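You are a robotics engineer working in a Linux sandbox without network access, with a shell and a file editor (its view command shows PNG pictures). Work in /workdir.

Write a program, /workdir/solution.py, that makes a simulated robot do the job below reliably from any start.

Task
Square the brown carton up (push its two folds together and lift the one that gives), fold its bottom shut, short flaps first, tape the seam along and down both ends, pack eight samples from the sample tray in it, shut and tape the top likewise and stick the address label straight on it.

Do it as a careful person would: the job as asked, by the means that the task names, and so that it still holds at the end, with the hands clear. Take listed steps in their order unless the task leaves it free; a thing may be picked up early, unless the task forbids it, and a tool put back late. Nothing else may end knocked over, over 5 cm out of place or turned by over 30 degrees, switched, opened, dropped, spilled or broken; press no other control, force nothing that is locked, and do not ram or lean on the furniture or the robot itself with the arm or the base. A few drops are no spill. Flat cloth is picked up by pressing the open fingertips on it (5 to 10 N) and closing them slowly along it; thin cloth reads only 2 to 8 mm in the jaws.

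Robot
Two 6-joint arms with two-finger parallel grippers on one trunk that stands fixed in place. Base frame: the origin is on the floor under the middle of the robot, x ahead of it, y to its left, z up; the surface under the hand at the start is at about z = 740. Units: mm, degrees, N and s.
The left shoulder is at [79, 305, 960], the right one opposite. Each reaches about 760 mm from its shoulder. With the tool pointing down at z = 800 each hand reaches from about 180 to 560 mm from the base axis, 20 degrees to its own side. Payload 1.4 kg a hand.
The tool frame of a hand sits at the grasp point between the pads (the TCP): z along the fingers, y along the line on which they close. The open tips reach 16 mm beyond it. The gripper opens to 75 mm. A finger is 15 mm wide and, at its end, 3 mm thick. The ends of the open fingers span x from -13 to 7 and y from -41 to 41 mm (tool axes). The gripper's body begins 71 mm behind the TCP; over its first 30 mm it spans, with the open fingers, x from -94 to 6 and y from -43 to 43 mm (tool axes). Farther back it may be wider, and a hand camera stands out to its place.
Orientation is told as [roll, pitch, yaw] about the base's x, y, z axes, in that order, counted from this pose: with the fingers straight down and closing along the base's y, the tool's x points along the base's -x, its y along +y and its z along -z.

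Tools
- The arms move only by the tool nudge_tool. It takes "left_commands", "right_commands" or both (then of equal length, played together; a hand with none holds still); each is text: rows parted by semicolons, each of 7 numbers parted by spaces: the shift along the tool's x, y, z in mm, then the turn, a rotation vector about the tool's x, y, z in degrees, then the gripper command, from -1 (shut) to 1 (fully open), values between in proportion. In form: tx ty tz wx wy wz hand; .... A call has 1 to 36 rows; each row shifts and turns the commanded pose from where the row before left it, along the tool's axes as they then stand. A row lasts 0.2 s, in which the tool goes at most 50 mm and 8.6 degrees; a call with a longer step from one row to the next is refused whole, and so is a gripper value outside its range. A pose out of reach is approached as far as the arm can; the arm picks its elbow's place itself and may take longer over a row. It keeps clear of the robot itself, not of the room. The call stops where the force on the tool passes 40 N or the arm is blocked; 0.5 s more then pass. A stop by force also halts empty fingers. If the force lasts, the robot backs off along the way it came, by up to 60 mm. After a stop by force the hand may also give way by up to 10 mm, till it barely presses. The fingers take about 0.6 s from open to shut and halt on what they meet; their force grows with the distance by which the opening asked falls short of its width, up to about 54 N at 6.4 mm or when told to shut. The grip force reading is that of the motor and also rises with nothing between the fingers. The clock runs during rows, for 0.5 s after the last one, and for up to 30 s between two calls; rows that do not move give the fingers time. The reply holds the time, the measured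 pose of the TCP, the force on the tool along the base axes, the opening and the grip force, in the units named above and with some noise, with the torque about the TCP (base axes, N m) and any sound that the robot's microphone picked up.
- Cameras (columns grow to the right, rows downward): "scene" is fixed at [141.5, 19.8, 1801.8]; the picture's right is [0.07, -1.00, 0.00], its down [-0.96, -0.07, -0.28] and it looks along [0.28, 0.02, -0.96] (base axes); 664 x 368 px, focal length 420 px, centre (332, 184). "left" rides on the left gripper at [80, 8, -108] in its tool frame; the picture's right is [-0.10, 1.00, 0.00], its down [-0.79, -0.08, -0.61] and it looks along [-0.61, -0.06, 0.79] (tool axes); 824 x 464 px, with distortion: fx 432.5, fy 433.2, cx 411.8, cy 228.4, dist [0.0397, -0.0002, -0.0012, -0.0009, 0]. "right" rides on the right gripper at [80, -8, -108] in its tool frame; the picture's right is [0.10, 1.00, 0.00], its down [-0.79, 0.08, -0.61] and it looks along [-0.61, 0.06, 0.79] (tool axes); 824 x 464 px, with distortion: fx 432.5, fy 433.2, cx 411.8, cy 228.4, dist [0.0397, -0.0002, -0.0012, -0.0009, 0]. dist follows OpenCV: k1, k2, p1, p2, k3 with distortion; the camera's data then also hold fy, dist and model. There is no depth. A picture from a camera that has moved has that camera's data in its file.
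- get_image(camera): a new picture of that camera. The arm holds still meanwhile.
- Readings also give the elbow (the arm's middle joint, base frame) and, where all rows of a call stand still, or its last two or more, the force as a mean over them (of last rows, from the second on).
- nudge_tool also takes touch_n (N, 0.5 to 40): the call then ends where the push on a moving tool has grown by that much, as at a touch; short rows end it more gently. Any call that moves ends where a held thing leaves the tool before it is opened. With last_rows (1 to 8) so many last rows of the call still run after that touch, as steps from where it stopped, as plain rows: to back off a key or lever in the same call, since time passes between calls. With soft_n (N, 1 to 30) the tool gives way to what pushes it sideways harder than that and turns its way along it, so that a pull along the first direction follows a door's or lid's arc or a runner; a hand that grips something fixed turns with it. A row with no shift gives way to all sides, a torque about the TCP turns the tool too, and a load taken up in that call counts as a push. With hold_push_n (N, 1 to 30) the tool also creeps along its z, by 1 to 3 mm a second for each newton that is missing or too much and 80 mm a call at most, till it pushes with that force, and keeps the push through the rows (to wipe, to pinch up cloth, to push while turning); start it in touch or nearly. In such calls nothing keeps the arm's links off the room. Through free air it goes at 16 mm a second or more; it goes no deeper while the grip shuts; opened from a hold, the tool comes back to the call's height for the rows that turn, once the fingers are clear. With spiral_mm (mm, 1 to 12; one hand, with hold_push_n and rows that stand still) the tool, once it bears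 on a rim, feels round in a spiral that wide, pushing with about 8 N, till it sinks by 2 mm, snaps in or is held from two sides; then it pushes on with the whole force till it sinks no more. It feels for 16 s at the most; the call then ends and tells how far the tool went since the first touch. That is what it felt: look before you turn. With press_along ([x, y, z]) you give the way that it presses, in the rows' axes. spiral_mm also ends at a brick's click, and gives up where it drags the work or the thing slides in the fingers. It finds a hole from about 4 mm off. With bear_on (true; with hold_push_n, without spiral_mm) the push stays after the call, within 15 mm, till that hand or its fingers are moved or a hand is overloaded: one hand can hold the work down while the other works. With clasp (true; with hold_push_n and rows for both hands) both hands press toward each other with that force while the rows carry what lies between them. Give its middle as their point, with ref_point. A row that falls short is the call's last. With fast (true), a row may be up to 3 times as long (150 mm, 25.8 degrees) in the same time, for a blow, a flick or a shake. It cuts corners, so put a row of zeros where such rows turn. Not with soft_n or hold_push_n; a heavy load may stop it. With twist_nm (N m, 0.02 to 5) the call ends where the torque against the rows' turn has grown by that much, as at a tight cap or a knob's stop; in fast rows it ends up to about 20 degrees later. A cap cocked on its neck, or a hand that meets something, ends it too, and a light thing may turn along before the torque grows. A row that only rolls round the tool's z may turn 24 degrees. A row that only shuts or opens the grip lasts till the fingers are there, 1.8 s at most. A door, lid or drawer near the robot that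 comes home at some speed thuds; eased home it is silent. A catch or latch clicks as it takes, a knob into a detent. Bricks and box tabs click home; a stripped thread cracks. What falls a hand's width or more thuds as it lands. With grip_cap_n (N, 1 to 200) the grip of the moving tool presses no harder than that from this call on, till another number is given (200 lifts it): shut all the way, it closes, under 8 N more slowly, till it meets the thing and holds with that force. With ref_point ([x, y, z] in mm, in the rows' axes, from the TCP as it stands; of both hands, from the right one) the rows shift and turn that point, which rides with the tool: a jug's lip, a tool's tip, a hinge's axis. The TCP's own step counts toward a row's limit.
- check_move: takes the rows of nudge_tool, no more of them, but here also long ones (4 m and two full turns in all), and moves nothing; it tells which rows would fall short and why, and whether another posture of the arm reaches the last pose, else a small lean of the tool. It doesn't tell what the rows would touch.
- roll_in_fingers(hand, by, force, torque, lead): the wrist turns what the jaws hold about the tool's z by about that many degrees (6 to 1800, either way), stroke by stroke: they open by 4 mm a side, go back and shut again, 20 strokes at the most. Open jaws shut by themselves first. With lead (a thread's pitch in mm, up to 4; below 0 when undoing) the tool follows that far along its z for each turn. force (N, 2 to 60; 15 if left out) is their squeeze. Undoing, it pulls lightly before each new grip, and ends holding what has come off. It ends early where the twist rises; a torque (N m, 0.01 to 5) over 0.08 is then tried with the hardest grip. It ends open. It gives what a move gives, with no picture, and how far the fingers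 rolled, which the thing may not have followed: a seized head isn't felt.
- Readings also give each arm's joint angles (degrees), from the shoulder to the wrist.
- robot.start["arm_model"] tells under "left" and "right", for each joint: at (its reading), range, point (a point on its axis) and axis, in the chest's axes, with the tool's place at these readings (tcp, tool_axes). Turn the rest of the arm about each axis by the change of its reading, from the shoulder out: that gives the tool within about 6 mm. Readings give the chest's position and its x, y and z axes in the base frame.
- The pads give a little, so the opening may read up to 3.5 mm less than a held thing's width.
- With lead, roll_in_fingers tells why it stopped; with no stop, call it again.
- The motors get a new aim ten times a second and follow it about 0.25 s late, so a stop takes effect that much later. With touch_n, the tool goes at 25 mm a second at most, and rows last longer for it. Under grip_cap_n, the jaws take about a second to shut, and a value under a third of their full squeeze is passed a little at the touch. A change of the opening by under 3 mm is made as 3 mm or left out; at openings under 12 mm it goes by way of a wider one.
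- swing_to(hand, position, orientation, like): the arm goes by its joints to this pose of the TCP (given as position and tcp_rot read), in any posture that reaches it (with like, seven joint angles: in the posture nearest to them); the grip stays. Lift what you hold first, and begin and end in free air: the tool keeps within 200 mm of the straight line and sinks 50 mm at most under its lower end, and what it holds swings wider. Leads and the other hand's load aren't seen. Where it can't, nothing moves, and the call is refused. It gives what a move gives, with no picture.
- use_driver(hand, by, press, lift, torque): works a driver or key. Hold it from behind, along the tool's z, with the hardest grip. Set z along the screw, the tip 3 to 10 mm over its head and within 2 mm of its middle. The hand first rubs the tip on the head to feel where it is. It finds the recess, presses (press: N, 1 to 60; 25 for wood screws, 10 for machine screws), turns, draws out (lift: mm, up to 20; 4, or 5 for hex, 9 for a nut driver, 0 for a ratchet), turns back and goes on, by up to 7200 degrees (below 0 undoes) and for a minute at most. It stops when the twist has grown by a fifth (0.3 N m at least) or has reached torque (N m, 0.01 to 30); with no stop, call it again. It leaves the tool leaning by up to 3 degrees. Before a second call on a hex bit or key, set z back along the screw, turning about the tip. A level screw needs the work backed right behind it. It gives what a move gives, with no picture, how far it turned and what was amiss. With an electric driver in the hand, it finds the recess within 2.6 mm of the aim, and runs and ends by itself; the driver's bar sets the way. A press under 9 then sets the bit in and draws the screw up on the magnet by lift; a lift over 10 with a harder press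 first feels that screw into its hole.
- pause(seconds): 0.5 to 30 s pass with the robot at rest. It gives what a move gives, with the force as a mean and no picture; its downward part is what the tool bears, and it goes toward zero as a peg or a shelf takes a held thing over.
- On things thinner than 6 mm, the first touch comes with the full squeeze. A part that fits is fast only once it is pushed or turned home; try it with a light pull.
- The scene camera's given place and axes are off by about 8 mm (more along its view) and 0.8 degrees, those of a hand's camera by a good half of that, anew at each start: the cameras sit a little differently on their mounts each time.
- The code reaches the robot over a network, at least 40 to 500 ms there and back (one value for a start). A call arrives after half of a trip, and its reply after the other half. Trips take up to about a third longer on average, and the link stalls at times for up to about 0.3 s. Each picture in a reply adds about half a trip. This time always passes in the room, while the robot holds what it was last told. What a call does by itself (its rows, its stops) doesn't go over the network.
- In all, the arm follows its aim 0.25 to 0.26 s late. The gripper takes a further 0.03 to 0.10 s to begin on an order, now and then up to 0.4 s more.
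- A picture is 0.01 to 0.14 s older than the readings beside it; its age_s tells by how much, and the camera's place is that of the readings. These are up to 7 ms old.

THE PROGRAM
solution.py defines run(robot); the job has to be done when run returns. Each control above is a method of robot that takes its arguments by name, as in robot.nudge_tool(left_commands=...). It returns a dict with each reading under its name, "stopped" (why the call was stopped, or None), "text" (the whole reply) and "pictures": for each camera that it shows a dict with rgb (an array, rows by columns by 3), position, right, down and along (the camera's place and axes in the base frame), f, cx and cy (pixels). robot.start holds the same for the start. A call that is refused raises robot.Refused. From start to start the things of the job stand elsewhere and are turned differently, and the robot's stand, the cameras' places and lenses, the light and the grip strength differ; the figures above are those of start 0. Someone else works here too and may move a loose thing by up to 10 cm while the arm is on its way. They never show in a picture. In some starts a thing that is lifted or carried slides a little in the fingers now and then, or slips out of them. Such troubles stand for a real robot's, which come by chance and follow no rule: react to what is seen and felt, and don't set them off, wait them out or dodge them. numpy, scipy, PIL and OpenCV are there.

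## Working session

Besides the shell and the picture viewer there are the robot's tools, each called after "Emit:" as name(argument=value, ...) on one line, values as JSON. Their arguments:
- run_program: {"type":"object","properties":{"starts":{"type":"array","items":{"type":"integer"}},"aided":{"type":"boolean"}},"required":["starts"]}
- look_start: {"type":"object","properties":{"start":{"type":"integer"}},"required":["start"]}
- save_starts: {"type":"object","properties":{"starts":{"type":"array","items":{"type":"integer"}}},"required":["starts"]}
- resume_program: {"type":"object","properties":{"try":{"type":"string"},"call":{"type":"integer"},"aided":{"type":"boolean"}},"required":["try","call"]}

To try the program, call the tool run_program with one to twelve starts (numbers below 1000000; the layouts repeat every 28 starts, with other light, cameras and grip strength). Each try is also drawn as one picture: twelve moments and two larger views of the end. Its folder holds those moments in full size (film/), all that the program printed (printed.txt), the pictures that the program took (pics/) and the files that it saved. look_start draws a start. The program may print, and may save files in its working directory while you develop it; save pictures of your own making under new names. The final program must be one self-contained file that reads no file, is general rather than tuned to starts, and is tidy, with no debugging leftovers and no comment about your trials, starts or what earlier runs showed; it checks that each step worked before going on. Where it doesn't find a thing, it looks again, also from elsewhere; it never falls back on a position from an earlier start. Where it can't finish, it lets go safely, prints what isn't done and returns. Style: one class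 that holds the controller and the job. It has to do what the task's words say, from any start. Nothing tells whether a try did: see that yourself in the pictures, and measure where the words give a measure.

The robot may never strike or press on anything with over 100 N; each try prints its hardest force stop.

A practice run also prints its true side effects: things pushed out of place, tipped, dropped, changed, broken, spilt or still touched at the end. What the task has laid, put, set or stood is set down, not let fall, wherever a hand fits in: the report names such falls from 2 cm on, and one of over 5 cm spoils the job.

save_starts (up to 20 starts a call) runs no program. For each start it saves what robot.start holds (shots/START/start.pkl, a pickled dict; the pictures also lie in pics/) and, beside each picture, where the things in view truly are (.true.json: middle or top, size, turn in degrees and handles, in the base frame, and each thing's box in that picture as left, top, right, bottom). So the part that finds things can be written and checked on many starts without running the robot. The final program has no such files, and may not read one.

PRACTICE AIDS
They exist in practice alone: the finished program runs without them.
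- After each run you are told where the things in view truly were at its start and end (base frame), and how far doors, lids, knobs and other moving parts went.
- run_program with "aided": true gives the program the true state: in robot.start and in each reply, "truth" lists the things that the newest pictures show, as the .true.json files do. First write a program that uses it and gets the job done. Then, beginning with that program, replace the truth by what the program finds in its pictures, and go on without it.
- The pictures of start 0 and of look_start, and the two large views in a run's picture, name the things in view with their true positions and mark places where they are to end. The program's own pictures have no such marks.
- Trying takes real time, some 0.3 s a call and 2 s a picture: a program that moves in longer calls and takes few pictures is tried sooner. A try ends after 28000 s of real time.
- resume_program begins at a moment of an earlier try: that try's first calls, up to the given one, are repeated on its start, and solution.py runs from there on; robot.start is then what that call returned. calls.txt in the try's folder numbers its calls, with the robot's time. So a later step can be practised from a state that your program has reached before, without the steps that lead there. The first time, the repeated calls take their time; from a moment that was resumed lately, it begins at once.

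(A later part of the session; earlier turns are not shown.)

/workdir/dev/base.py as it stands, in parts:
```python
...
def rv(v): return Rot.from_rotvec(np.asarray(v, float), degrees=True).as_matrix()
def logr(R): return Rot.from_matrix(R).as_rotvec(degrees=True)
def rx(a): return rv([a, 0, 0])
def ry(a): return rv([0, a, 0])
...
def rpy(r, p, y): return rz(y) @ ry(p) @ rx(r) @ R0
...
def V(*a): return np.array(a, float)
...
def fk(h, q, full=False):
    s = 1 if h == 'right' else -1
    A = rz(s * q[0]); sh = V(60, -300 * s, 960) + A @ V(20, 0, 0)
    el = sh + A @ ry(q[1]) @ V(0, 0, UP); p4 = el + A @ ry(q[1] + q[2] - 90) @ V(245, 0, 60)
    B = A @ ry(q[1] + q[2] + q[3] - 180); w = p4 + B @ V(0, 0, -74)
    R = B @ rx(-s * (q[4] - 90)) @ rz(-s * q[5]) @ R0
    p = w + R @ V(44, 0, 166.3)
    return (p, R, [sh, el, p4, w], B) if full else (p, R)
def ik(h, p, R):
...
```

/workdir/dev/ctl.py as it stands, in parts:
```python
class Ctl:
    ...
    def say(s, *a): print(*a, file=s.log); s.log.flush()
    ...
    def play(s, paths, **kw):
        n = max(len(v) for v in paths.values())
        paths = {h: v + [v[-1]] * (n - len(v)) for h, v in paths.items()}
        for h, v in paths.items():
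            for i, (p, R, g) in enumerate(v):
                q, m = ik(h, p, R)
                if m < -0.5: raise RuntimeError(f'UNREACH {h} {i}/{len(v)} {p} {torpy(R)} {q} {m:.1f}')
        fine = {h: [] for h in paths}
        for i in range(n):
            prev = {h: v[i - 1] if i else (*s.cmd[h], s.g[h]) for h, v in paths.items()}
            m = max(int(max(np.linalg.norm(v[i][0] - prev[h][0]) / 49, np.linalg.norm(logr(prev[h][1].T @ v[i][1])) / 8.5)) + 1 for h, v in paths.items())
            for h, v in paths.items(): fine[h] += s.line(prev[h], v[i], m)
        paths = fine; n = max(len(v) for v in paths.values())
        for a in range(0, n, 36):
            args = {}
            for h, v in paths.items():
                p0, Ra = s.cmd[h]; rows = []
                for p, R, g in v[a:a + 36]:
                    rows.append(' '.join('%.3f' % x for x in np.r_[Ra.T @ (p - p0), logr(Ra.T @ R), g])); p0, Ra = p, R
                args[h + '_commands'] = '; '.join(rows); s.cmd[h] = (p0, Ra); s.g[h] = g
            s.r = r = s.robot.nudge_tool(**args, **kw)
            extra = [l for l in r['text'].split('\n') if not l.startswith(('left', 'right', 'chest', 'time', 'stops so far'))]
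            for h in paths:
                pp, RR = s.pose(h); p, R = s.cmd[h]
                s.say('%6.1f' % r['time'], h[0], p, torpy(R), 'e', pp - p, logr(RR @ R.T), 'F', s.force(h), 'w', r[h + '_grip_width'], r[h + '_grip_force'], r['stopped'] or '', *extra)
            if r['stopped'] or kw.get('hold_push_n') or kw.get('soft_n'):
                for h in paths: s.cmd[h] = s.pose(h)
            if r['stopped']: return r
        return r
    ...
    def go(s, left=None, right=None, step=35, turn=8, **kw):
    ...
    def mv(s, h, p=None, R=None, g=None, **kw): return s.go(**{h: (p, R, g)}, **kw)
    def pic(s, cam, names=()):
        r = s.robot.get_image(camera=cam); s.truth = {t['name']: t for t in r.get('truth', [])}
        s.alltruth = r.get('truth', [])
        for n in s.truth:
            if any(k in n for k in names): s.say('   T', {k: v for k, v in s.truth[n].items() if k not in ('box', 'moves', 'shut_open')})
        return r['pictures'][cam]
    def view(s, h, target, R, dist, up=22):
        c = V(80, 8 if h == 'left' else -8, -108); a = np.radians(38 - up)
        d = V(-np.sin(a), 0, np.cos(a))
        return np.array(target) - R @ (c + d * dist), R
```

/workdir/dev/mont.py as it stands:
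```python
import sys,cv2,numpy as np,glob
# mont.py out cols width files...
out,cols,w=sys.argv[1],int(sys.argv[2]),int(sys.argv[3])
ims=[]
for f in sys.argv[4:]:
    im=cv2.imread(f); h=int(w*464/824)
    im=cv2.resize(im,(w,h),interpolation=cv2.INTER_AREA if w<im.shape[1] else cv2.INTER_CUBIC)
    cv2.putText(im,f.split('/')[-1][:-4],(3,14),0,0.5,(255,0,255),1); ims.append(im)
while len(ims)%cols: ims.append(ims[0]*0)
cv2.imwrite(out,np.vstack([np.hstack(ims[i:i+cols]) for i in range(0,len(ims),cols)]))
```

View /workdir/tmp/a.png

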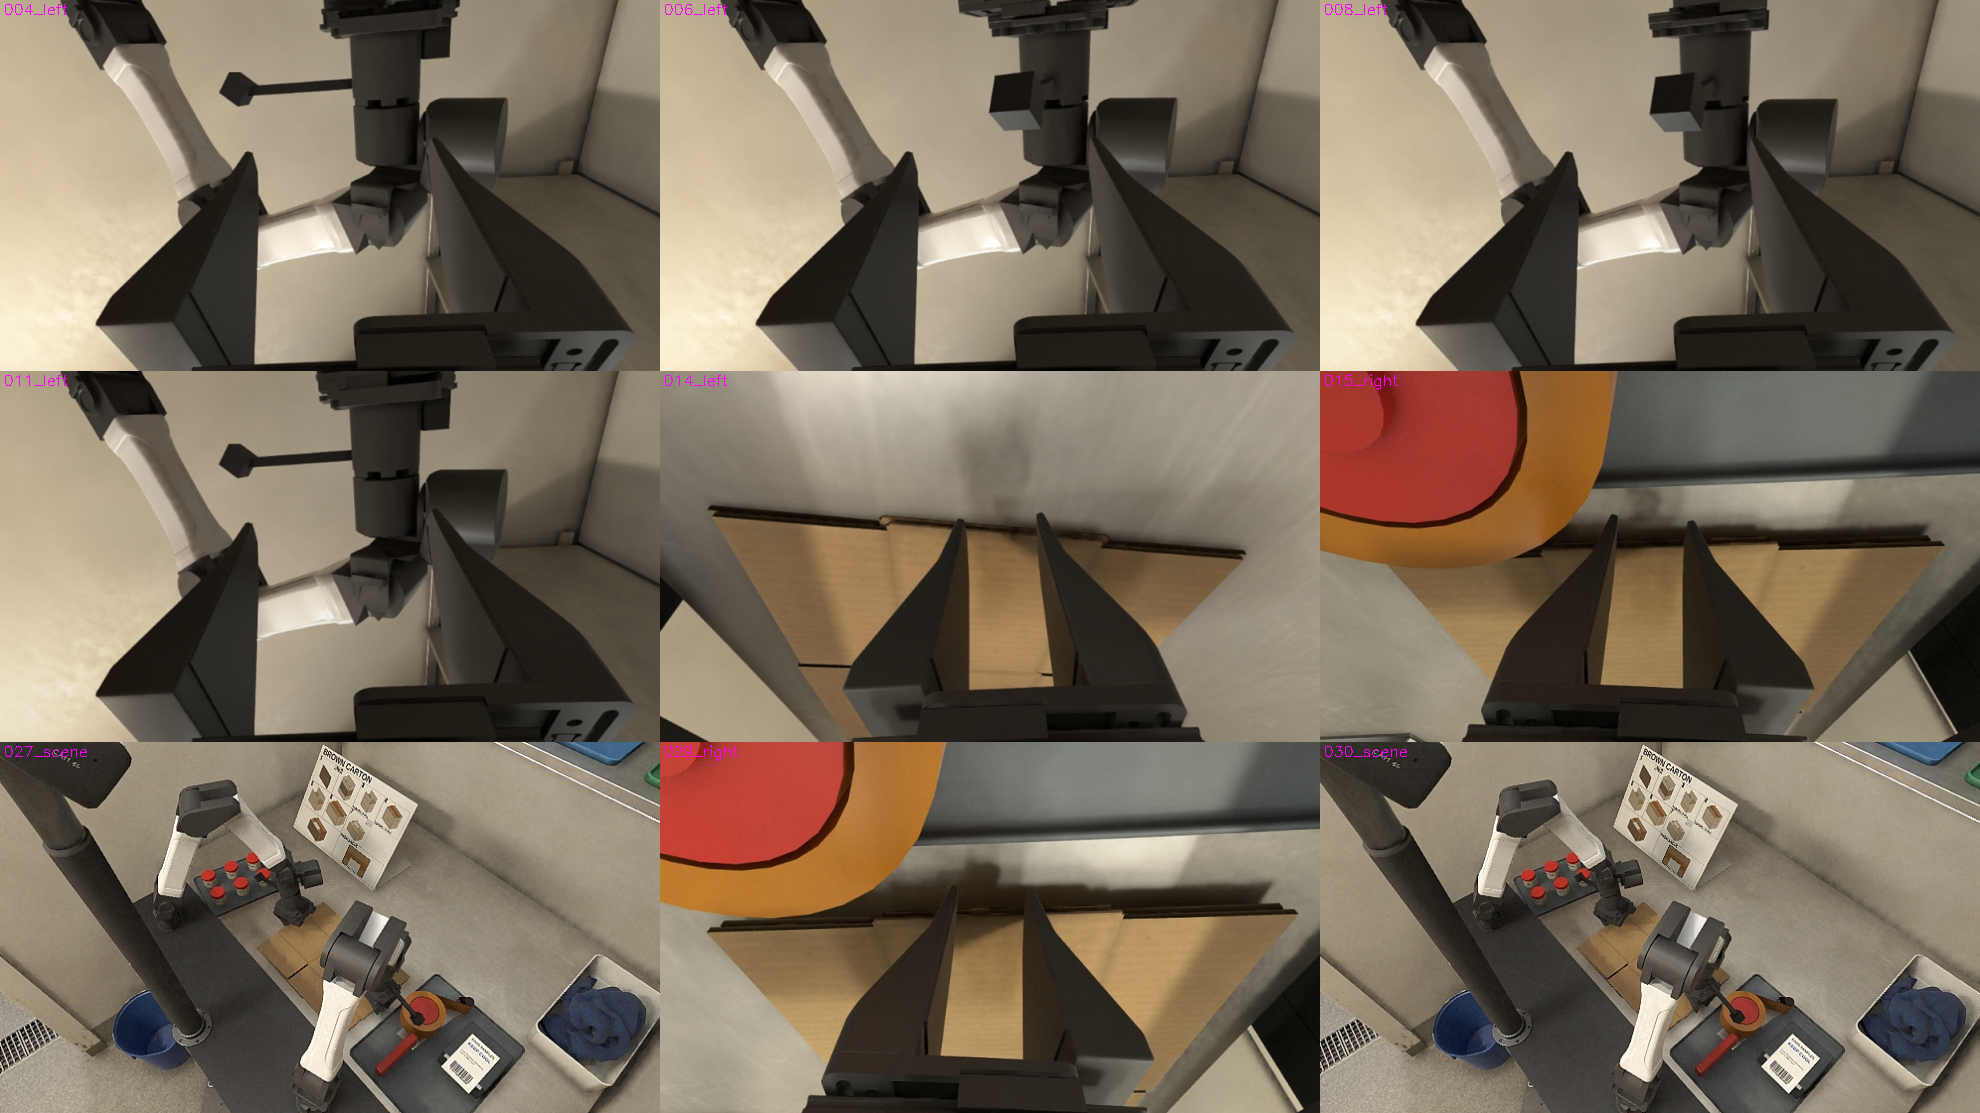

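```bash
cd /workdir
python3 - <<'E'
s=open('dev/ctl.py').read()
s=s.replace("r['stopped'] or '', *extra)","(r['stopped'] or '')[:90], *[x for x in extra if not x.startswith('stopped')])")
s=s.replace("    def view(","""    def tr(s, names, keys=('centre', 'now', 'yaw', 'tilt')):
        s.say('      T', *[f"{t['name'].replace('brown carton ', '')}:{[t[k] for k in keys if k in t]}" for t in s.r.get('truth', []) if any(t['name'].endswith(n) for n in names)])
    def view(""")
open('dev/ctl.py','w').write(s)
E
cat > dev/e3.py <<'E'
def run(robot):
    c = Ctl(robot)
    c.mv('right', [350, -100, 950], rpy(0, 0, 0))
    c.mv('left', *c.view('left', [380, -100, 935], rpy(0, -72, -90), 330, 26))
    c.pic('left')
    c.mv('right', [394, -56, 950], rpy(0, 0, -85)); c.pic('left')
    c.mv('right', g=-1); c.pic('left')
    c.mv('right', [350, -100, 950], rpy(0, 0, 0)); c.pic('left')
    RL, RR = rpy(0, -20, -85), rpy(0, -20, 85)
    c.go(left=([350, 180, 880], RL, 0.2), right=([350, -232, 880], RR, 0.2))
    c.go(left=([350, 180, 757],), right=([350, -232, 759],))
    c.pic('scene', ['left wall'])
    pl, pr = c.cmd['left'][0], c.cmd['right'][0]
    for k in (15, 22, 30, 38):
        c.go(left=(pl - V(0, k, 0),), right=(pr + V(0, k, 0),)); c.tr(['left wall', 'carton', 'back wall'])
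    c.pic('right', ['left wall'])
    pr = c.cmd['right'][0]
    for a in (3, 6, 10, 20, 35, 50, 70):
        t = np.radians(a)
        c.mv('right', pr + V(0, 150 * (1 - np.cos(t)), 150 * np.sin(t)), step=8); c.tr(['left wall', 'carton', 'back wall'])
        if a in (10, 35, 70): c.pic('scene', ['left wall'])
    c.mv('right', c.cmd['right'][0] + V(0, -100, 30))
    c.pic('scene', ['left wall'])
    robot.pause(seconds=5)
    c.pic('scene', ['left wall'])
E
cat dev/base.py dev/ctl.py dev/e3.py > solution.py
```

```text
(no output)
```

Emit:
run_program(starts=[6], aided=true)

```text
start 6: the program ran to its end; ended at 36 s after 31 calls; force stops 0; side effects: none; picture: runs/008_start6/film.png
truly, at the start (base frame, mm): brown carton middle [350.0, 49.0, 742.0], turned -90.0 degrees; sample middle [402.0, 427.0, 768.0], turned -110.0 degrees; brown carton inside top [300.0, 49.0, 818.0], turned -90.0 degrees; sample middle [325.0, 442.0, 768.0], turned -99.0 degrees; sample middle [310.0, 359.0, 768.0], turned -92.0 degrees; sample middle [479.0, 412.0, 768.0], turned -96.0 degrees; sample middle [233.0, 374.0, 768.0], turned -106.0 degrees; sample middle [249.0, 456.0, 768.0], turned -113.0 degrees; sample middle [386.0, 345.0, 768.0], turned -103.0 degrees; sample middle [463.0, 330.0, 768.0], turned -89.0 degrees; address label middle [385.0, -464.0, 820.0], turned -90.0 degrees; brown carton left bottom flap middle [260.0, 84.0, 748.0], turned to 0.0 degrees (shut 90.0, open 0.0); brown carton front bottom flap middle [256.0, 49.0, 742.0], turned to 0.0 degrees (shut 90.0, open 0.0); brown carton left wall middle [350.0, 84.0, 748.0], turned to 2.0 degrees (shut 90.0, open 0.0); brown carton back bottom flap middle [256.0, -101.0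, 751.0], turned to 0.0 degrees (shut 90.0, open 0.0); brown carton back wall middle [350.0, -101.0, 751.0], turned to 178.0 degrees (shut 90.0, open 0.0)
truly, at the end (base frame, mm): sample middle [402.0, 427.0, 768.0], turned -110.0 degrees; brown carton inside top [297.0, 46.0, 819.0], turned -92.0 degrees; sample middle [325.0, 442.0, 768.0], turned -99.0 degrees; sample middle [310.0, 359.0, 768.0], turned -92.0 degrees; sample middle [479.0, 412.0, 768.0], turned -96.0 degrees; sample middle [233.0, 374.0, 768.0], turned -106.0 degrees; sample middle [249.0, 456.0, 768.0], turned -113.0 degrees; sample middle [386.0, 345.0, 768.0], turned -103.0 degrees; sample middle [463.0, 330.0, 768.0], turned -89.0 degrees; address label middle [385.0, -464.0, 820.0], turned -90.0 degrees; brown carton left wall middle [348.0, 80.0, 748.0], turned to 2.0 degrees (shut 90.0, open 0.0); brown carton left bottom flap middle [258.0, 82.0, 748.0], turned to 0.3 degrees (shut 90.0, open 0.0); brown carton left top flap middle [437.0, 77.0, 748.0], turned to 0.3 degrees (shut 90.0, open 0.0); brown carton front bottom flap middle [253.0, 47.0, 742.0], turned to 0.1 degrees (shut 90.0, open 0.0); brown carton front top flap middle [440.0, 42.0, 742.0], turned to -0.0 degrees (shut 90.0, open 0.0); red tape gun middle [376.0, -318.0, 774.0], turned 0.0 degrees
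truly, parts that move: brown carton left bottom flap turns from 90 (shut) to 0 (open) degrees: 0 at the start, 0 to 0.3 on the way, 0.3 at the end; brown carton front bottom flap turns from 90 (shut) to 0 (open) degrees: 0 at the start, 0 to 0.1 on the way, 0.1 at the end; brown carton left wall turns from 90 (shut) to 0 (open) degrees: 2 at the start, 2 to 2 on the way, 2 at the end; brown carton back bottom flap turns from 90 (shut) to 0 (open) degrees: 0 at the start, 0 to 0 on the way, 0 at the end; brown carton back wall turns from 90 (shut) to 0 (open) degrees: 178 at the start, 178 to 178 on the way, 178 at the end; brown carton back top flap turns from 90 (shut) to 0 (open) degrees: 0 at the start, 0 to 0.1 on the way, 0.1 at the end; brown carton front top flap turns from 90 (shut) to 0 (open) degrees: 0 at the start, 0 to 0 on the way, -0 at the end; brown carton left top flap turns from 90 (shut) to 0 (open) degrees: 0 at the start, 0 to 0.3 on the way, 0.3 at the end
```

```bash
cd /workdir; cat > dev/show.sh <<'E'
#!/bin/bash
# show.sh [cols] [width] [run]: log + montage of pictures of the last run
d=${3:-$(ls -d /workdir/runs/*/ | sort | tail -1)}
echo $d; cut -c1-${W:-190} $d/log.txt | tail -${N:-60}
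python3 /workdir/dev/mont.py /workdir/tmp/a.png ${1:-3} ${2:-500} $(ls $d/pics/*.png | sort | grep -v '/000_' | tail -${P:-12})
E
chmod +x dev/show.sh; N=36 dev/show.sh 3 560
```

```text
/workdir/runs/008_start6/
  16.4 l [350. 180. 757.] [  0. -20. -85.] e [-0.6 -0.8  1.7] [-0.1 -0.1 -0.3] F [0.5 0.4 1.5] w 45.0 0.1 
  16.4 r [ 350. -232.  759.] [  0. -20.  85.] e [0.1 0.2 1.4] [-0.4 -0.1 -0.2] F [-0.9  0.7  1.7] w 44.5 0.0 
   T {'name': 'brown carton left wall', 'centre': [350.0, 84.0, 748.0], 'axis': [-1.0, 0.0, 0.0], 'pivot': [350.0, 9.0, 749.0], 'now': 2.0}
  17.3 l [350. 165. 757.] [  0. -20. -85.] e [-1.4  4.9 -0.3] [ 1.3  0.1 -0.3] F [-1.8  3.3  0.2] w 45.0 0.2 
  17.3 r [ 350. -217.  759.] [  0. -20.  85.] e [-1.2 -5.2  0.4] [-1.6  0.  -0. ] F [-1.1 -2.3  0.2] w 44.5 0.1 
      T brown carton:[[350.0, 49.0, 742.0], -90.0, 0] left wall:[[350.0, 84.0, 749.0], 2.0] back wall:[[350.0, -101.0, 751.0], 178.0]
  18.1 l [350. 158. 757.] [  0. -20. -85.] e [-1.7 11.  -0.3] [ 3.2 -0.1 -0.1] F [0.6 5.4 4.9] w 44.8 0.0 
  18.1 r [ 350. -210.  759.] [  0. -20.  85.] e [ -1.5 -11.1   0.5] [-3.4  0.   0. ] F [-0.6 -6.3  6.7] w 44.5 0.1 
      T brown carton:[[350.0, 49.0, 742.0], -90.0, 0] left wall:[[350.0, 84.0, 749.0], 2.0] back wall:[[350.0, -101.0, 751.0], 178.0]
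  18.8 l [350. 150. 757.] [  0. -20. -85.] e [-2.1 18.  -0.3] [ 5.2 -0.3 -0.1] F [0.  8.7 8.1] w 44.8 0.1 
  18.8 r [ 350. -202.  759.] [  0. -20.  85.] e [ -1.7 -17.9   1.5] [-5.4 -0.1 -0.1] F [-0.1 -8.8  8.9] w 44.5 0.0 
      T brown carton:[[350.0, 49.0, 742.0], -90.0, 0] left wall:[[350.0, 84.0, 748.0], 2.0] back wall:[[350.0, -101.0, 751.0], 178.0]
  19.7 l [350. 142. 757.] [  0. -20. -85.] e [-2.2 25.2 -0.1] [ 7.  -0.3 -0. ] F [-0.1  9.7 10.3] w 44.8 0.1 
  19.7 r [ 350. -194.  759.] [  0. -20.  85.] e [ -1.8 -24.8   1.7] [-7.3 -0.1 -0. ] F [ 0.6 -9.6 11.7] w 44.5 0.0 
      T brown carton:[[350.0, 49.0, 742.0], -90.0, 0] left wall:[[350.0, 84.0, 748.0], 2.0] back wall:[[350.0, -101.0, 751.0], 178.0]
   T {'name': 'brown carton left wall', 'centre': [350.0, 84.0, 748.0], 'axis': [-1.0, 0.0, 0.0], 'pivot': [350.0, 9.0, 749.0], 'now': 2.0}
  20.6 r [ 350.  -193.8  766.9] [  0. -20.  85.] e [ -2.1 -25.1  -2.3] [-7.4 -0.2  0. ] F [ 0.7 -8.9 -1.6] w 44.5 0.1 
      T left wall:[[350.0, 84.0, 749.0], 2.0] back wall:[[349.0, -101.0, 753.0], 178.0]
  21.4 r [ 350.  -193.2  774.7] [  0. -20.  85.] e [ -3.5 -25.3  -2.3] [-7.5  0.1  0.2] F [ 0.6 -8.  -1.3] w 44.5 0.1 
      T left wall:[[349.0, 84.0, 750.0], 2.0] back wall:[[348.0, -101.0, 758.0], 178.0]
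  22.4 r [ 350.  -191.7  785. ] [  0. -20.  85.] e [ -3.8 -26.   -2.2] [-7.5  0.2  0.3] F [ 2.  -7.6  0. ] w 44.5 0.0 
      T left wall:[[349.0, 85.0, 752.0], 2.0] back wall:[[348.0, -100.0, 766.0], 178.0]
   T {'name': 'brown carton left wall', 'centre': [349.0, 85.0, 752.0], 'axis': [-1.0, 0.01, 0.0], 'pivot': [349.0, 10.0, 758.0], 'now': 2.0}
  23.9 r [ 350.  -185.   810.3] [  0. -20.  85.] e [ -5.6 -29.2  -2.2] [-8.3  0.6  0.3] F [  1.3 -11.   -0.2] w 44.5 0.2 
      T left wall:[[349.0, 85.0, 758.0], 2.0] back wall:[[346.0, -98.0, 783.0], 178.0]
  25.4 r [ 350.  -166.9  845. ] [  0. -20.  85.] e [ -8.8 -39.   -2.1] [-10.5   1.1   0.3] F [  0.6 -13.7   1.5] w 44.5 0.2 
      T left wall:[[348.0, 87.0, 764.0], 2.0] back wall:[[344.0, -93.0, 808.0], 178.0]
   T {'name': 'brown carton left wall', 'centre': [348.0, 87.0, 765.0], 'axis': [-1.0, 0.02, 0.0], 'pivot': [346.0, 14.0, 782.0], 'now': 2.0}
  27.1 r [ 350.  -140.4  873.9] [  0. -20.  85.] e [-12.2 -54.4  -0.2] [-15.    1.4  -0.3] F [  1.3 -19.2   4.7] w 44.5 0.0 
      T left wall:[[347.0, 88.0, 771.0], 2.0] back wall:[[342.0, -87.0, 829.0], 178.0]
  29.1 r [350.  -95.3 900. ] [  0. -20.  85.] e [-18.6 -82.4   5.7] [-22.1   1.9  -1.4] F [ -0.3 -25.4  10.4] w 44.5 0.1 
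      T left wall:[[346.0, 91.0, 777.0], 2.0] back wall:[[338.0, -78.0, 852.0], 178.0]
   T {'name': 'brown carton left wall', 'centre': [346.0, 91.0, 777.0], 'axis': [-1.0, 0.05, 0.0], 'pivot': [343.0, 23.0, 807.0], 'now': 2.0}
  30.4 r [ 350.  -195.3  930. ] [  0. -20.  85.] e [ 0.6 -1.   1.1] [-0.5 -0.  -0.2] F [1.7 0.3 1. ] w 44.5 0.1 
   T {'name': 'brown carton left wall', 'centre': [348.0, 80.0, 748.0], 'axis': [-1.0, 0.03, 0.0], 'pivot': [345.0, 5.0, 749.0], 'now': 2.0}
   T {'name': 'brown carton left wall', 'centre': [348.0, 80.0, 748.0], 'axis': [-1.0, 0.03, 0.0], 'pivot': [345.0, 5.0, 749.0], 'now': 2.0}
```

View /workdir/tmp/a.png

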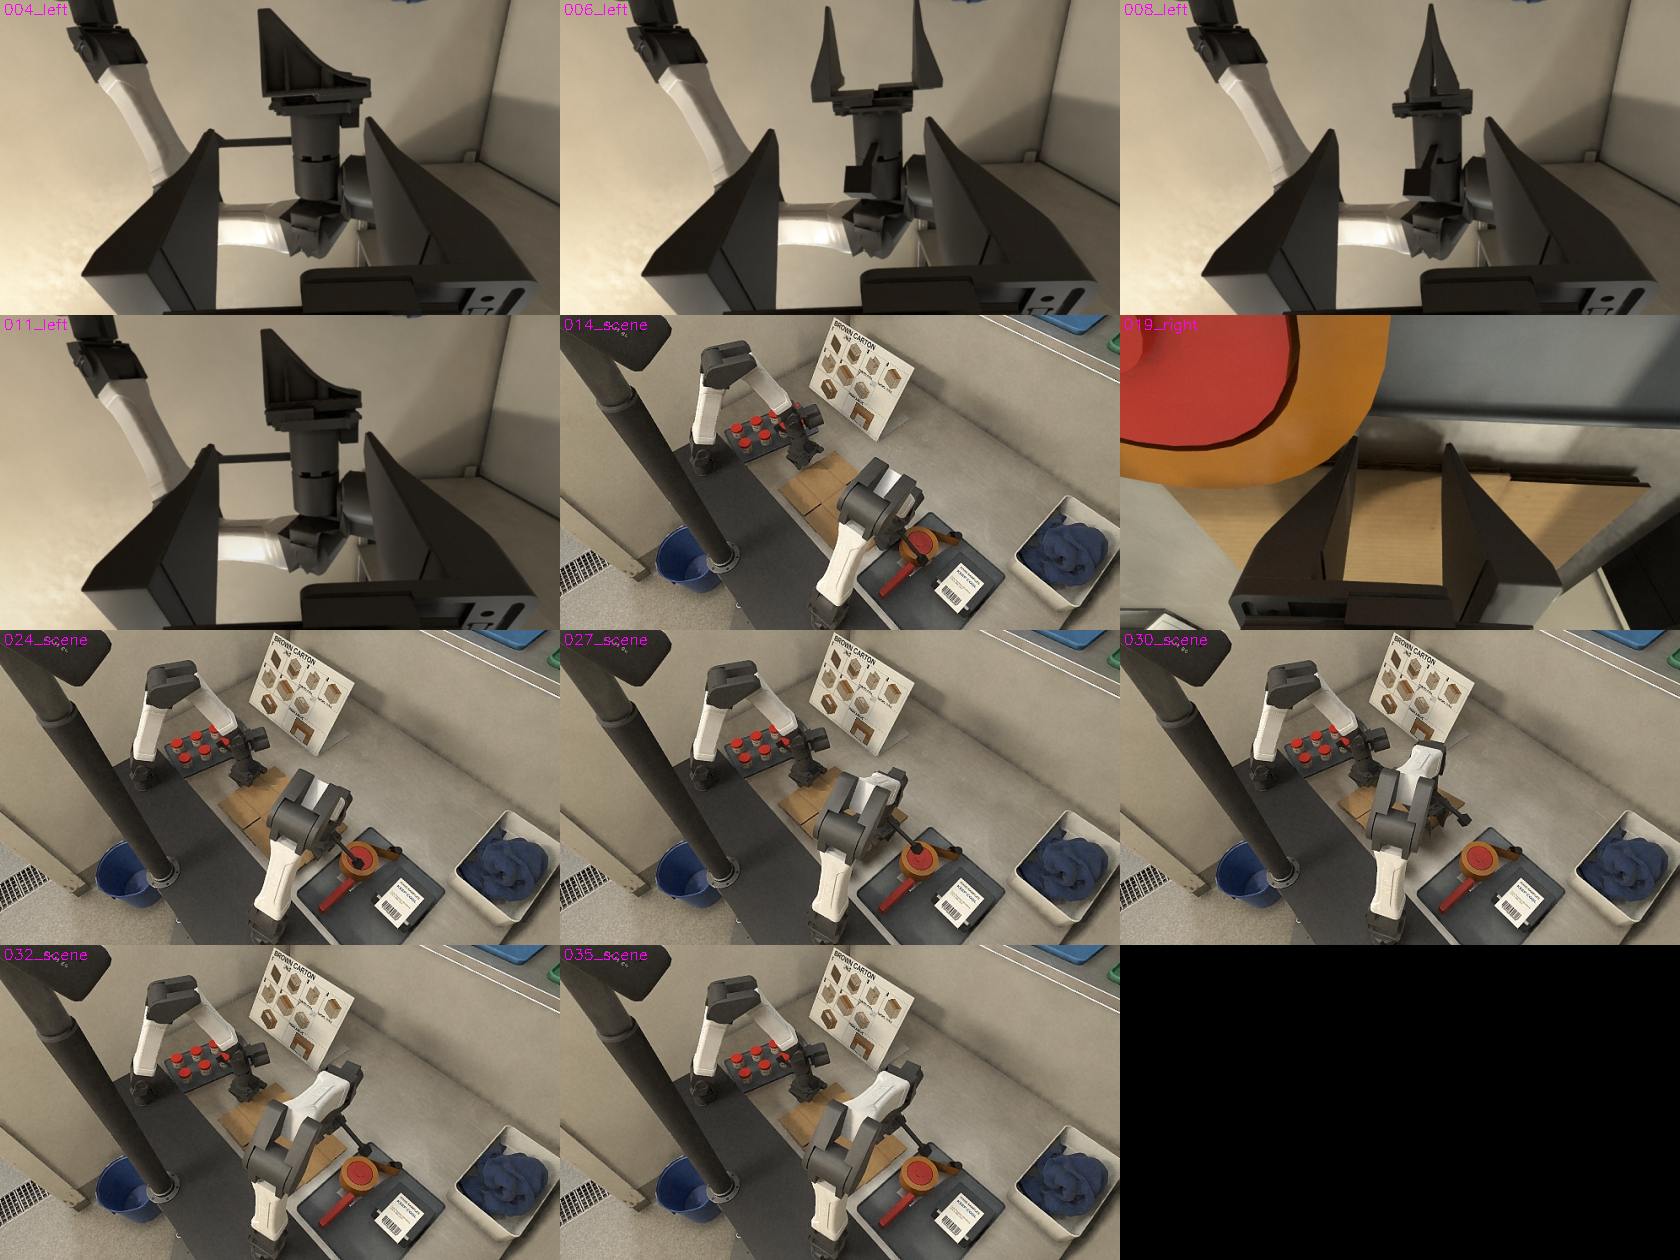

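```bash
cd /workdir
python3 - <<'E'
s=open('dev/ctl.py').read()
s=s.replace("            extra = [","            s.shots.append(({h: s.cmd[h] for h in s.kin}, {k: v for k, v in r.items() if k != 'pictures'})); pickle.dump(s.shots, open('data.pkl', 'wb'))\n            extra = [")
open('dev/ctl.py','w').write(s)
s=open('dev/base.py').read()
s+='''def jac(h, q):
    p, R = fk(h, q); J = np.zeros((6, 6))
    for i in range(6):
        p1, R1 = fk(h, q + 0.01 * np.eye(6)[i])
        J[:, i] = np.r_[(p1 - p) / 1000 / np.radians(0.01), logr(R1 @ R.T) / 0.01]
    return J
'''
open('dev/base.py','w').write(s)
exec(s)
np.set_printoptions(precision=2)
import re
for l in open('runs/008_start6/log.txt'):
    m=re.findall(r'\[([^\]]*)\]',l)
    if ' F ' in l and len(m)==5:
        p,a,e,w,F=[np.array(x.split(),float) for x in m]
        if np.linalg.norm(F)<8: continue
        h='left' if l.split()[1]=='l' else 'right'
        qc=ik(h,p,rpy(*a))[0]; qm=ik(h,p+e,rv(w)@rpy(*a))[0]
        print(h[0],qm-qc, jac(h,qm).T@np.r_[F,0,0,0])
a=cv2.imread('runs/007_start6/pics/014_left.png')[150:260,200:420]
b=cv2.imread('runs/008_start6/pics/004_left.png')[0:220,340:560]
c=cv2.imread('runs/008_start6/pics/006_left.png')[0:220,360:580]
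cv2.imwrite('tmp/a.png',np.vstack([cv2.resize(a,None,fx=4,fy=4,interpolation=cv2.INTER_CUBIC),cv2.resize(np.hstack([b,c]),None,fx=2,fy=2,interpolation=cv2.INTER_CUBIC)]))
E
```

```text
r [-0.1  -0.3   0.05  1.24  3.26 -0.49] [-1.77 -1.44 -0.19  0.46  0.99  0.  ]
l [-0.17 -0.29  0.21  2.27  4.74 -1.08] [-2.5  -1.66  0.18  0.8   1.36 -0.04]
r [-0.21 -0.51 -0.01  2.1   5.17 -0.74] [-2.53 -1.99 -0.42  0.53  1.46 -0.03]
l [-0.43 -0.29  0.11  3.34  6.27 -1.49] [-2.78 -2.18  0.1   0.96  1.54 -0.04]
r [-0.41 -0.46 -0.17  3.02  6.91 -1.27] [-2.82 -2.82 -0.99  0.47  1.68 -0.07]
r [-0.38  0.18  0.18  1.97  7.03 -1.25] [-2.62  0.83  1.12  0.49  1.48 -0.06]
r [-0.33  0.17  0.18  2.35  7.02 -1.39] [-2.34  0.7   1.    0.45  1.33 -0.06]
r [-0.54  0.13  0.17  3.38  7.52 -1.77] [-3.24  0.4   0.95  0.55  1.85 -0.1 ]
r [-0.92 -0.02  0.38  5.1   9.14 -2.36] [-3.91  0.1   1.33  1.08  2.24 -0.08]
r [-0.91 -0.08  0.3   8.06 12.69 -2.12] [-5.47 -0.68  1.42  1.79  3.14 -0.14]
r [-1.27 -0.44  0.4  13.85 17.48 -1.63] [-6.86 -2.12  2.07  3.6   3.94 -0.11]
```

View /workdir/tmp/a.png

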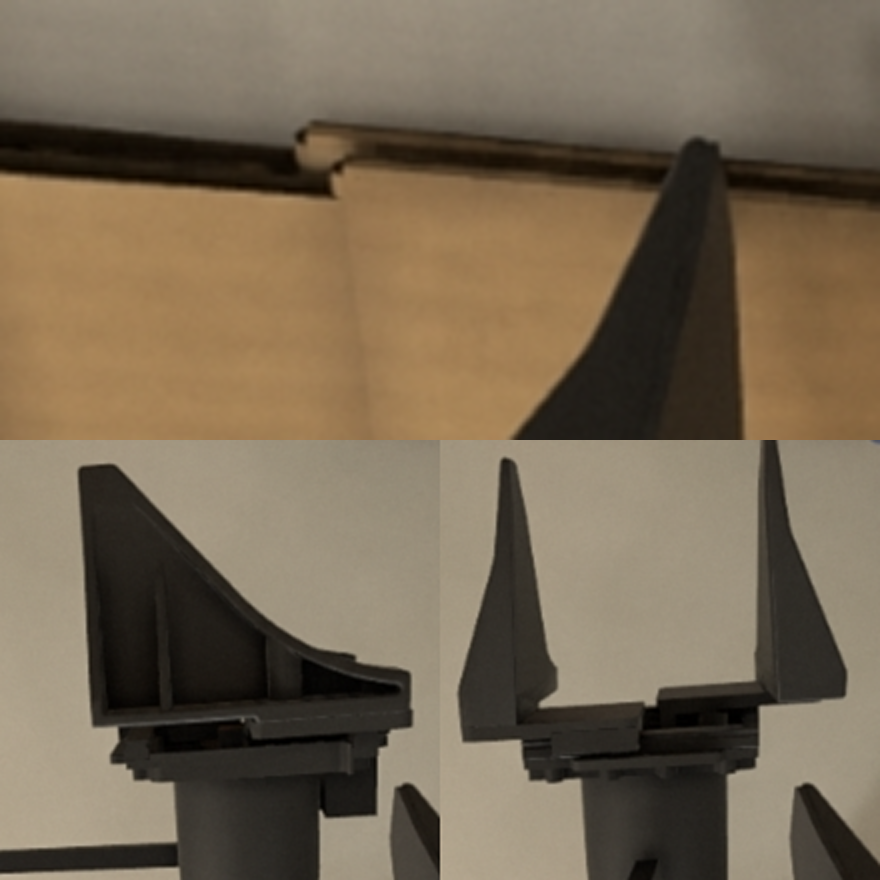

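```bash
cd /workdir; cat >> dev/base.py <<'E'
STIFF = V(300, 300, 300, 14, 12.5, 12)
def load(h, p, R, F, at=(0, 0, 0)):
    """commanded pose at which the tool, standing at p,R, pushes with F at the tool point `at`"""
    q = ik(h, np.array(p, float), R)[0]; F = np.array(F, float)
    return fk(h, q + np.degrees(jac(h, q).T @ np.r_[F, np.cross(R @ np.array(at) / 1000, F)] / STIFF))
E
cat > dev/e3.py <<'E'
def run(robot):
    c = Ctl(robot)
    RL, RR = rx(-5) @ rpy(0, -10, 0), rx(15) @ rpy(0, -10, 0)
    tip = V(-2, 0, 12)
    def L(y, z, F=0): return load('left', V(350, y, z) - RL @ tip, RL, V(0, -F, 0), tip) + (-1,)
    def Rr(y, z, F=0): return load('right', V(350, y, z) - RR @ tip, RR, V(0, F, 0), tip) + (-1,)
    c.go(left=L(180, 860), right=Rr(-232, 860))
    c.go(left=L(180, 745), right=Rr(-232, 746))
    c.pic('scene', ['left wall']); c.pic('left'); c.pic('right')
    c.go(left=L(165, 745), right=Rr(-217, 746), step=5)
    for F in (5, 10, 15, 20, 25, 30):
        c.go(left=L(165, 745, F), right=Rr(-217, 746 + min(F - 5, 12), F), step=5); c.tr(['left wall', 'carton', 'back wall'])
        ang = [t['now'] for t in c.r['truth'] if t['name'].endswith('left wall')]
        if ang and ang[0] > 6: break
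    c.pic('right'); c.pic('left'); c.pic('scene')
    if ang[0] > 6:
        for a in (35, 50, 70, 90):
            t = np.radians(a)
            c.go(left=L(165, 745, 2), right=Rr(-217 + 150 * (1 - np.cos(t)), 740 + 150 * np.sin(t), 2), step=8); c.tr(['left wall', 'carton', 'back wall'])
        c.pic('scene')
    c.mv('right', c.cmd['right'][0] + V(0, -100, 30))
    c.pic('scene', ['left wall'])
    robot.pause(seconds=5)
    c.pic('scene', ['left wall'])
E
cat dev/base.py dev/ctl.py dev/e3.py > solution.py
```

```text
(no output)
```

Emit:
run_program(starts=[6], aided=true)

```text
start 6: the program ran to its end; ended at 21 s after 19 calls; force stops 0; side effects: fs carton is still touched; fs carton right is still touched; fs carton left is still touched; picture: runs/009_start6/film.png
truly, at the start (base frame, mm): brown carton middle [350.0, 49.0, 742.0], turned -90.0 degrees; sample middle [402.0, 427.0, 768.0], turned -110.0 degrees; brown carton inside top [300.0, 49.0, 818.0], turned -90.0 degrees; sample middle [325.0, 442.0, 768.0], turned -99.0 degrees; sample middle [310.0, 359.0, 768.0], turned -92.0 degrees; sample middle [479.0, 412.0, 768.0], turned -96.0 degrees; sample middle [233.0, 374.0, 768.0], turned -106.0 degrees; sample middle [249.0, 456.0, 768.0], turned -113.0 degrees; sample middle [386.0, 345.0, 768.0], turned -103.0 degrees; sample middle [463.0, 330.0, 768.0], turned -89.0 degrees; address label middle [385.0, -464.0, 820.0], turned -90.0 degrees; brown carton left bottom flap middle [260.0, 84.0, 748.0], turned to 0.0 degrees (shut 90.0, open 0.0); brown carton front bottom flap middle [256.0, 49.0, 742.0], turned to 0.0 degrees (shut 90.0, open 0.0); brown carton left wall middle [350.0, 84.0, 748.0], turned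 to 2.0 degrees (shut 90.0, open 0.0); brown carton back bottom flap middle [256.0, -101.0, 751.0], turned to 0.0 degrees (shut 90.0, open 0.0); brown carton back wall middle [350.0, -101.0, 751.0], turned to 178.0 degrees (shut 90.0, open 0.0)
truly, at the end (base frame, mm): brown carton middle [358.0, -5.0, 773.0], turned -91.0 degrees; sample middle [402.0, 427.0, 768.0], turned -110.0 degrees; brown carton inside top [307.0, 6.0, 848.0], turned -91.0 degrees; sample middle [325.0, 442.0, 768.0], turned -99.0 degrees; sample middle [310.0, 359.0, 768.0], turned -92.0 degrees; sample middle [233.0, 374.0, 768.0], turned -106.0 degrees; sample middle [249.0, 456.0, 768.0], turned -113.0 degrees; sample middle [386.0, 345.0, 768.0], turned -103.0 degrees; sample middle [463.0, 330.0, 768.0], turned -89.0 degrees; address label middle [385.0, -464.0, 820.0], turned -90.0 degrees; brown carton left wall middle [358.0, 31.0, 775.0], turned to 2.0 degrees (shut 90.0, open 0.0); red tape gun middle [376.0, -318.0, 774.0], turned 0.0 degrees; brown carton right wall middle [355.0, -188.0, 800.0], turned to 2.0 degrees (shut 90.0, open 0.0); brown carton left bottom flap middle [268.0, 32.0, 773.0], turned to 0.0 degrees (shut 90.0, open 0.0); brown carton back wall middle [355.0, -152.0, 802.0], turned to 178.0 degrees (shut 90.0, open 0.0); brown carton right bottom flap middle [265.0, -187.0, 798.0], turned to -0.0 degrees (shut 90.0, open 0.0)
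truly, parts that move: brown carton left bottom flap turns from 90 (shut) to 0 (open) degrees: 0 at the start, 0 to 0 on the way, 0 at the end; brown carton front bottom flap turns from 90 (shut) to 0 (open) degrees: 0 at the start, 0 to 0 on the way, 0 at the end; brown carton left wall turns from 90 (shut) to 0 (open) degrees: 2 at the start, 2 to 2 on the way, 2 at the end; brown carton back bottom flap turns from 90 (shut) to 0 (open) degrees: 0 at the start, 0 to 0 on the way, 0 at the end; brown carton back wall turns from 90 (shut) to 0 (open) degrees: 178 at the start, 178 to 178 on the way, 178 at the end; brown carton left top flap turns from 90 (shut) to 0 (open) degrees: 0 at the start, 0 to 0 on the way, 0 at the end; brown carton right wall turns from 90 (shut) to 0 (open) degrees: 2 at the start, 2 to 2 on the way, 2 at the end; brown carton right bottom flap turns from 90 (shut) to 0 (open) degrees: -0 at the start, -0 to -0 on the way, -0 at the end
```

```bash
cd /workdir; N=40 dev/show.sh 3 500
```

```text
/workdir/runs/009_start6/
   2.5 l [345.9 181.  871.4] [ -5.1 -10.    0.9] e [-0.2  0.   0.2] [-0.1  0.2 -0. ] F [ 2.6 -0.1  0.1] w 0.0 43.2 
   2.5 r [ 345.9 -235.   871.1] [15.2 -9.7 -2.6] e [ 0.9 -1.3  0.9] [-0.3  0.1 -0.2] F [-0.4 -0.9  1. ] w 0.0 43.9 
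   3.9 l [345.9 181.  756.4] [ -5.1 -10.    0.9] e [ 1.1  0.8 -0.3] [-0.1 -0.1  0.1] F [0.  0.5 0.7] w 0.0 42.9 
   3.9 r [ 345.9 -235.   757.1] [15.2 -9.7 -2.6] e [1.3 5.5 3.7] [ 1.6 -0.2  0.5] F [-1.   2.6  6.9] w 0.0 43.7 
   T {'name': 'brown carton left wall', 'centre': [350.0, 84.0, 748.0], 'axis': [-1.0, 0.0, 0.0], 'pivot': [350.0, 9.0, 749.0], 'now': 2.0}
   5.6 l [345.9 166.  756.4] [ -5.1 -10.    0.9] e [-0.3  1.  -0. ] [ 0.1 -0.3 -0.2] F [-1.2  0.6  1.2] w 0.0 43.5 
   5.6 r [ 345.9 -220.   757.1] [15.2 -9.7 -2.6] e [-0.8 -2.9  1.1] [-0.4  0.2  0.2] F [-1.4 -3.5  6.8] w 0.0 43.6 
   7.0 l [349.8 150.3 759.4] [ -9.5 -10.4   1.6] e [-2.3  8.8 -1.5] [ 2.6  0.4 -0.2] F [-1.4  2.4  1. ] w 0.0 43.4 
   7.0 r [ 346.4 -207.   761. ] [19.3 -9.4 -3.1] e [-1.  -7.8 -2.1] [-2.4 -0.1  0.2] F [ 0.9 -3.6  1.8] w 0.0 44.2 
      T brown carton:[[351.0, 47.0, 742.0], -90.0, 0] left wall:[[351.0, 82.0, 748.0], 2.0] back wall:[[350.0, -103.0, 751.0], 178.0]
   8.3 l [353.3 134.9 763.4] [-14.  -10.7   2.1] e [-6.4 22.8 -5.2] [ 6.6  0.6 -0.1] F [0.8 7.1 0.4] w 0.0 43.2 
   8.3 r [ 346.5 -194.3  770.8] [23.3 -9.  -3.5] e [ -2.  -19.3  -7.9] [-6.  -0.4 -0.1] F [ 1.9 -6.  -1.5] w 0.0 43.9 
      T brown carton:[[350.0, 47.0, 743.0], -90.0, 0] left wall:[[350.0, 82.0, 749.0], 2.0] back wall:[[349.0, -103.0, 753.0], 178.0]
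   9.7 l [356.2 119.8 768.5] [-18.4 -10.8   2.6] e [ -9.6  36.8 -10.1] [10.6  1.1  0.2] F [-1.4 11.9 -1.2] w 0.0 43.9 
   9.7 r [ 346.3 -182.   781.4] [27.3 -8.5 -3.8] e [  0.  -30.5 -13.1] [-9.6 -0.7 -0.2] F [  1.1 -12.1  -1.3] w 0.0 43.2 
      T brown carton:[[350.0, 47.0, 744.0], -90.0, 1] left wall:[[350.0, 82.0, 750.0], 2.0] back wall:[[350.0, -103.0, 757.0], 178.0]
  11.1 l [358.7 105.1 774.7] [-22.8 -10.9   2.8] e [-12.1  50.3 -15.9] [14.7  1.2  0.4] F [-1.7 15.9 -1.6] w 0.0 43.4 
  11.1 r [ 345.7 -170.1  789.6] [31.3 -8.  -3.9] e [  0.6 -40.9 -18.8] [-13.3  -1.1  -0.6] F [  1.9 -16.1  -0.7] w 0.0 43.7 
      T brown carton:[[350.0, 47.0, 745.0], -90.0, 2] left wall:[[350.0, 83.0, 751.0], 2.0] back wall:[[351.0, -102.0, 759.0], 178.0]
  12.5 l [360.5  90.9 781.7] [-27.2 -10.9   2.9] e [-13.5  63.  -22.4] [18.6  1.2  0.8] F [-1.7 21.  -0.7] w 0.0 43.1 
  12.5 r [ 344.7 -158.8  796.6] [35.3 -7.3 -4. ] e [  2.3 -51.8 -25.6] [-16.8  -1.6  -0.8] F [ -1.4 -20.3   0.3] w 0.0 43.3 
      T brown carton:[[350.0, 47.0, 745.0], -90.0, 2] left wall:[[350.0, 82.0, 751.0], 2.0] back wall:[[351.0, -103.0, 759.0], 178.0]
  13.9 l [361.7  77.3 789.7] [-31.5 -10.8   2.8] e [-14.8  75.6 -30.7] [22.5  1.2  1.3] F [-3.3 26.4  0.6] w 0.0 43.6 
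  13.9 r [ 343.4 -148.   804.3] [39.2 -6.6 -3.9] e [  3.9 -60.8 -32.1] [-20.6  -2.3  -1. ] F [ -0.6 -25.3   0.4] w 0.0 43.2 
      T brown carton:[[350.0, 47.0, 746.0], -89.0, 2] left wall:[[350.0, 82.0, 751.0], 2.0] back wall:[[351.0, -102.0, 759.0], 178.0]
  15.4 r [ 343.4 -248.   834.3] [39.2 -6.6 -3.9] e [  3.2 -20.2 -12.2] [-7.4 -1.1  0.7] F [-1.8 -7.2  1.5] w 0.0 43.9 
   T {'name': 'brown carton left wall', 'centre': [358.0, 31.0, 774.0], 'axis': [-1.0, 0.02, -0.02], 'pivot': [357.0, -43.0, 785.0], 'now': 2.0}
   T {'name': 'brown carton left wall', 'centre': [358.0, 31.0, 775.0], 'axis': [-1.0, 0.01, -0.02], 'pivot': [357.0, -44.0, 785.0], 'now': 2.0}
```

```bash
cd /workdir; cat > dev/e3.py <<'E'
def run(robot):
    c = Ctl(robot)
    tip = V(-2, 0, 12); RS = {}
    def L(y, z, F=0, x=350): return load('left', V(x, y, z) - RS['l'] @ tip, RS['l'], V(0, -F, 0), tip) + (-1,)
    def Rr(y, z, F=0, x=350): return load('right', V(x, y, z) - RS['r'] @ tip, RS['r'], V(0, F, 0), tip) + (-1,)
    def ang(): return max([2] + [t['now'] for t in c.r['truth'] if t['name'].endswith('left wall')])
    RS['l'], RS['r'] = rx(-15) @ rpy(0, -15, 0), rx(15) @ rpy(0, -15, 0)
    c.go(left=L(180, 860), right=Rr(-225, 860)); c.pic('scene')
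    for al, ar, zl, zr in ((15, 15, 745, 765), (15, 15, 775, 746), (-5, -5, 750, 765), (30, -5, 750, 765)):
        RS['l'], RS['r'] = rx(-al) @ rpy(0, -15, 0), rx(ar) @ rpy(0, -15, 0)
        c.say('TRIAL', al, ar, zl, zr)
        c.go(left=L(185, 745), right=Rr(-222, 746))
        c.go(left=L(175, 745), right=Rr(-207, 746), step=5)
        c.go(left=L(175, 745, 12), right=Rr(-207, 746, 12), step=10)
        for F in (25, 35, 41):
            c.go(left=L(175, zl, F), right=Rr(-207, zr, F), step=7); c.tr(['left wall', 'carton', 'back wall'])
            if ang() > 6 or c.r['stopped']: break
        if ang() > 6: break
        c.go(left=L(175, 745, 8), right=Rr(-207, 748, 8), step=10)
    c.pic('right'); c.pic('left'); c.pic('scene')
    if ang() > 6:
        for a in (70, 90):
            t = np.radians(a)
            c.go(left=L(175, 745, 2), right=Rr(-207 + 150 * (1 - np.cos(t)), 740 + 150 * np.sin(t), 2), step=8); c.tr(['left wall', 'carton', 'back wall'])
        c.mv('right', c.cmd['right'][0] + V(0, -100, 30))
        c.pic('scene', ['left wall'])
        return
    c.go(left=[L(195, 745), L(195, 900)], right=[Rr(-222, 746), Rr(-222, 860)])
    c.pic('scene', ['bottom flap'])
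    piv = np.array(c.truth['brown carton left bottom flap']['pivot'])
    R = rpy(0, -10, -90)
    R = ry(-20) @ rpy(0, 0, -90)
    def P(r, a): return (piv + V(-r * np.cos(np.radians(a)), -40, r * np.sin(np.radians(a))) - R @ tip, R, -1)
    c.go(left=[P(150, 50), P(90, 5), P(90, -1)], right=([300, -300, 900], rpy(0, -10, 0)))
    c.pic('left')
    c.go(left=[P(70, -1), P(68, 10), P(66, 20), P(65, 30)], step=6); c.tr(['left bottom flap', 'carton'])
    c.pic('left')
    c.go(left=[P(100, 25)], step=10); c.tr(['left bottom flap', 'carton'])
E
cat dev/base.py dev/ctl.py dev/e3.py > solution.py
```

```text
(no output)
```

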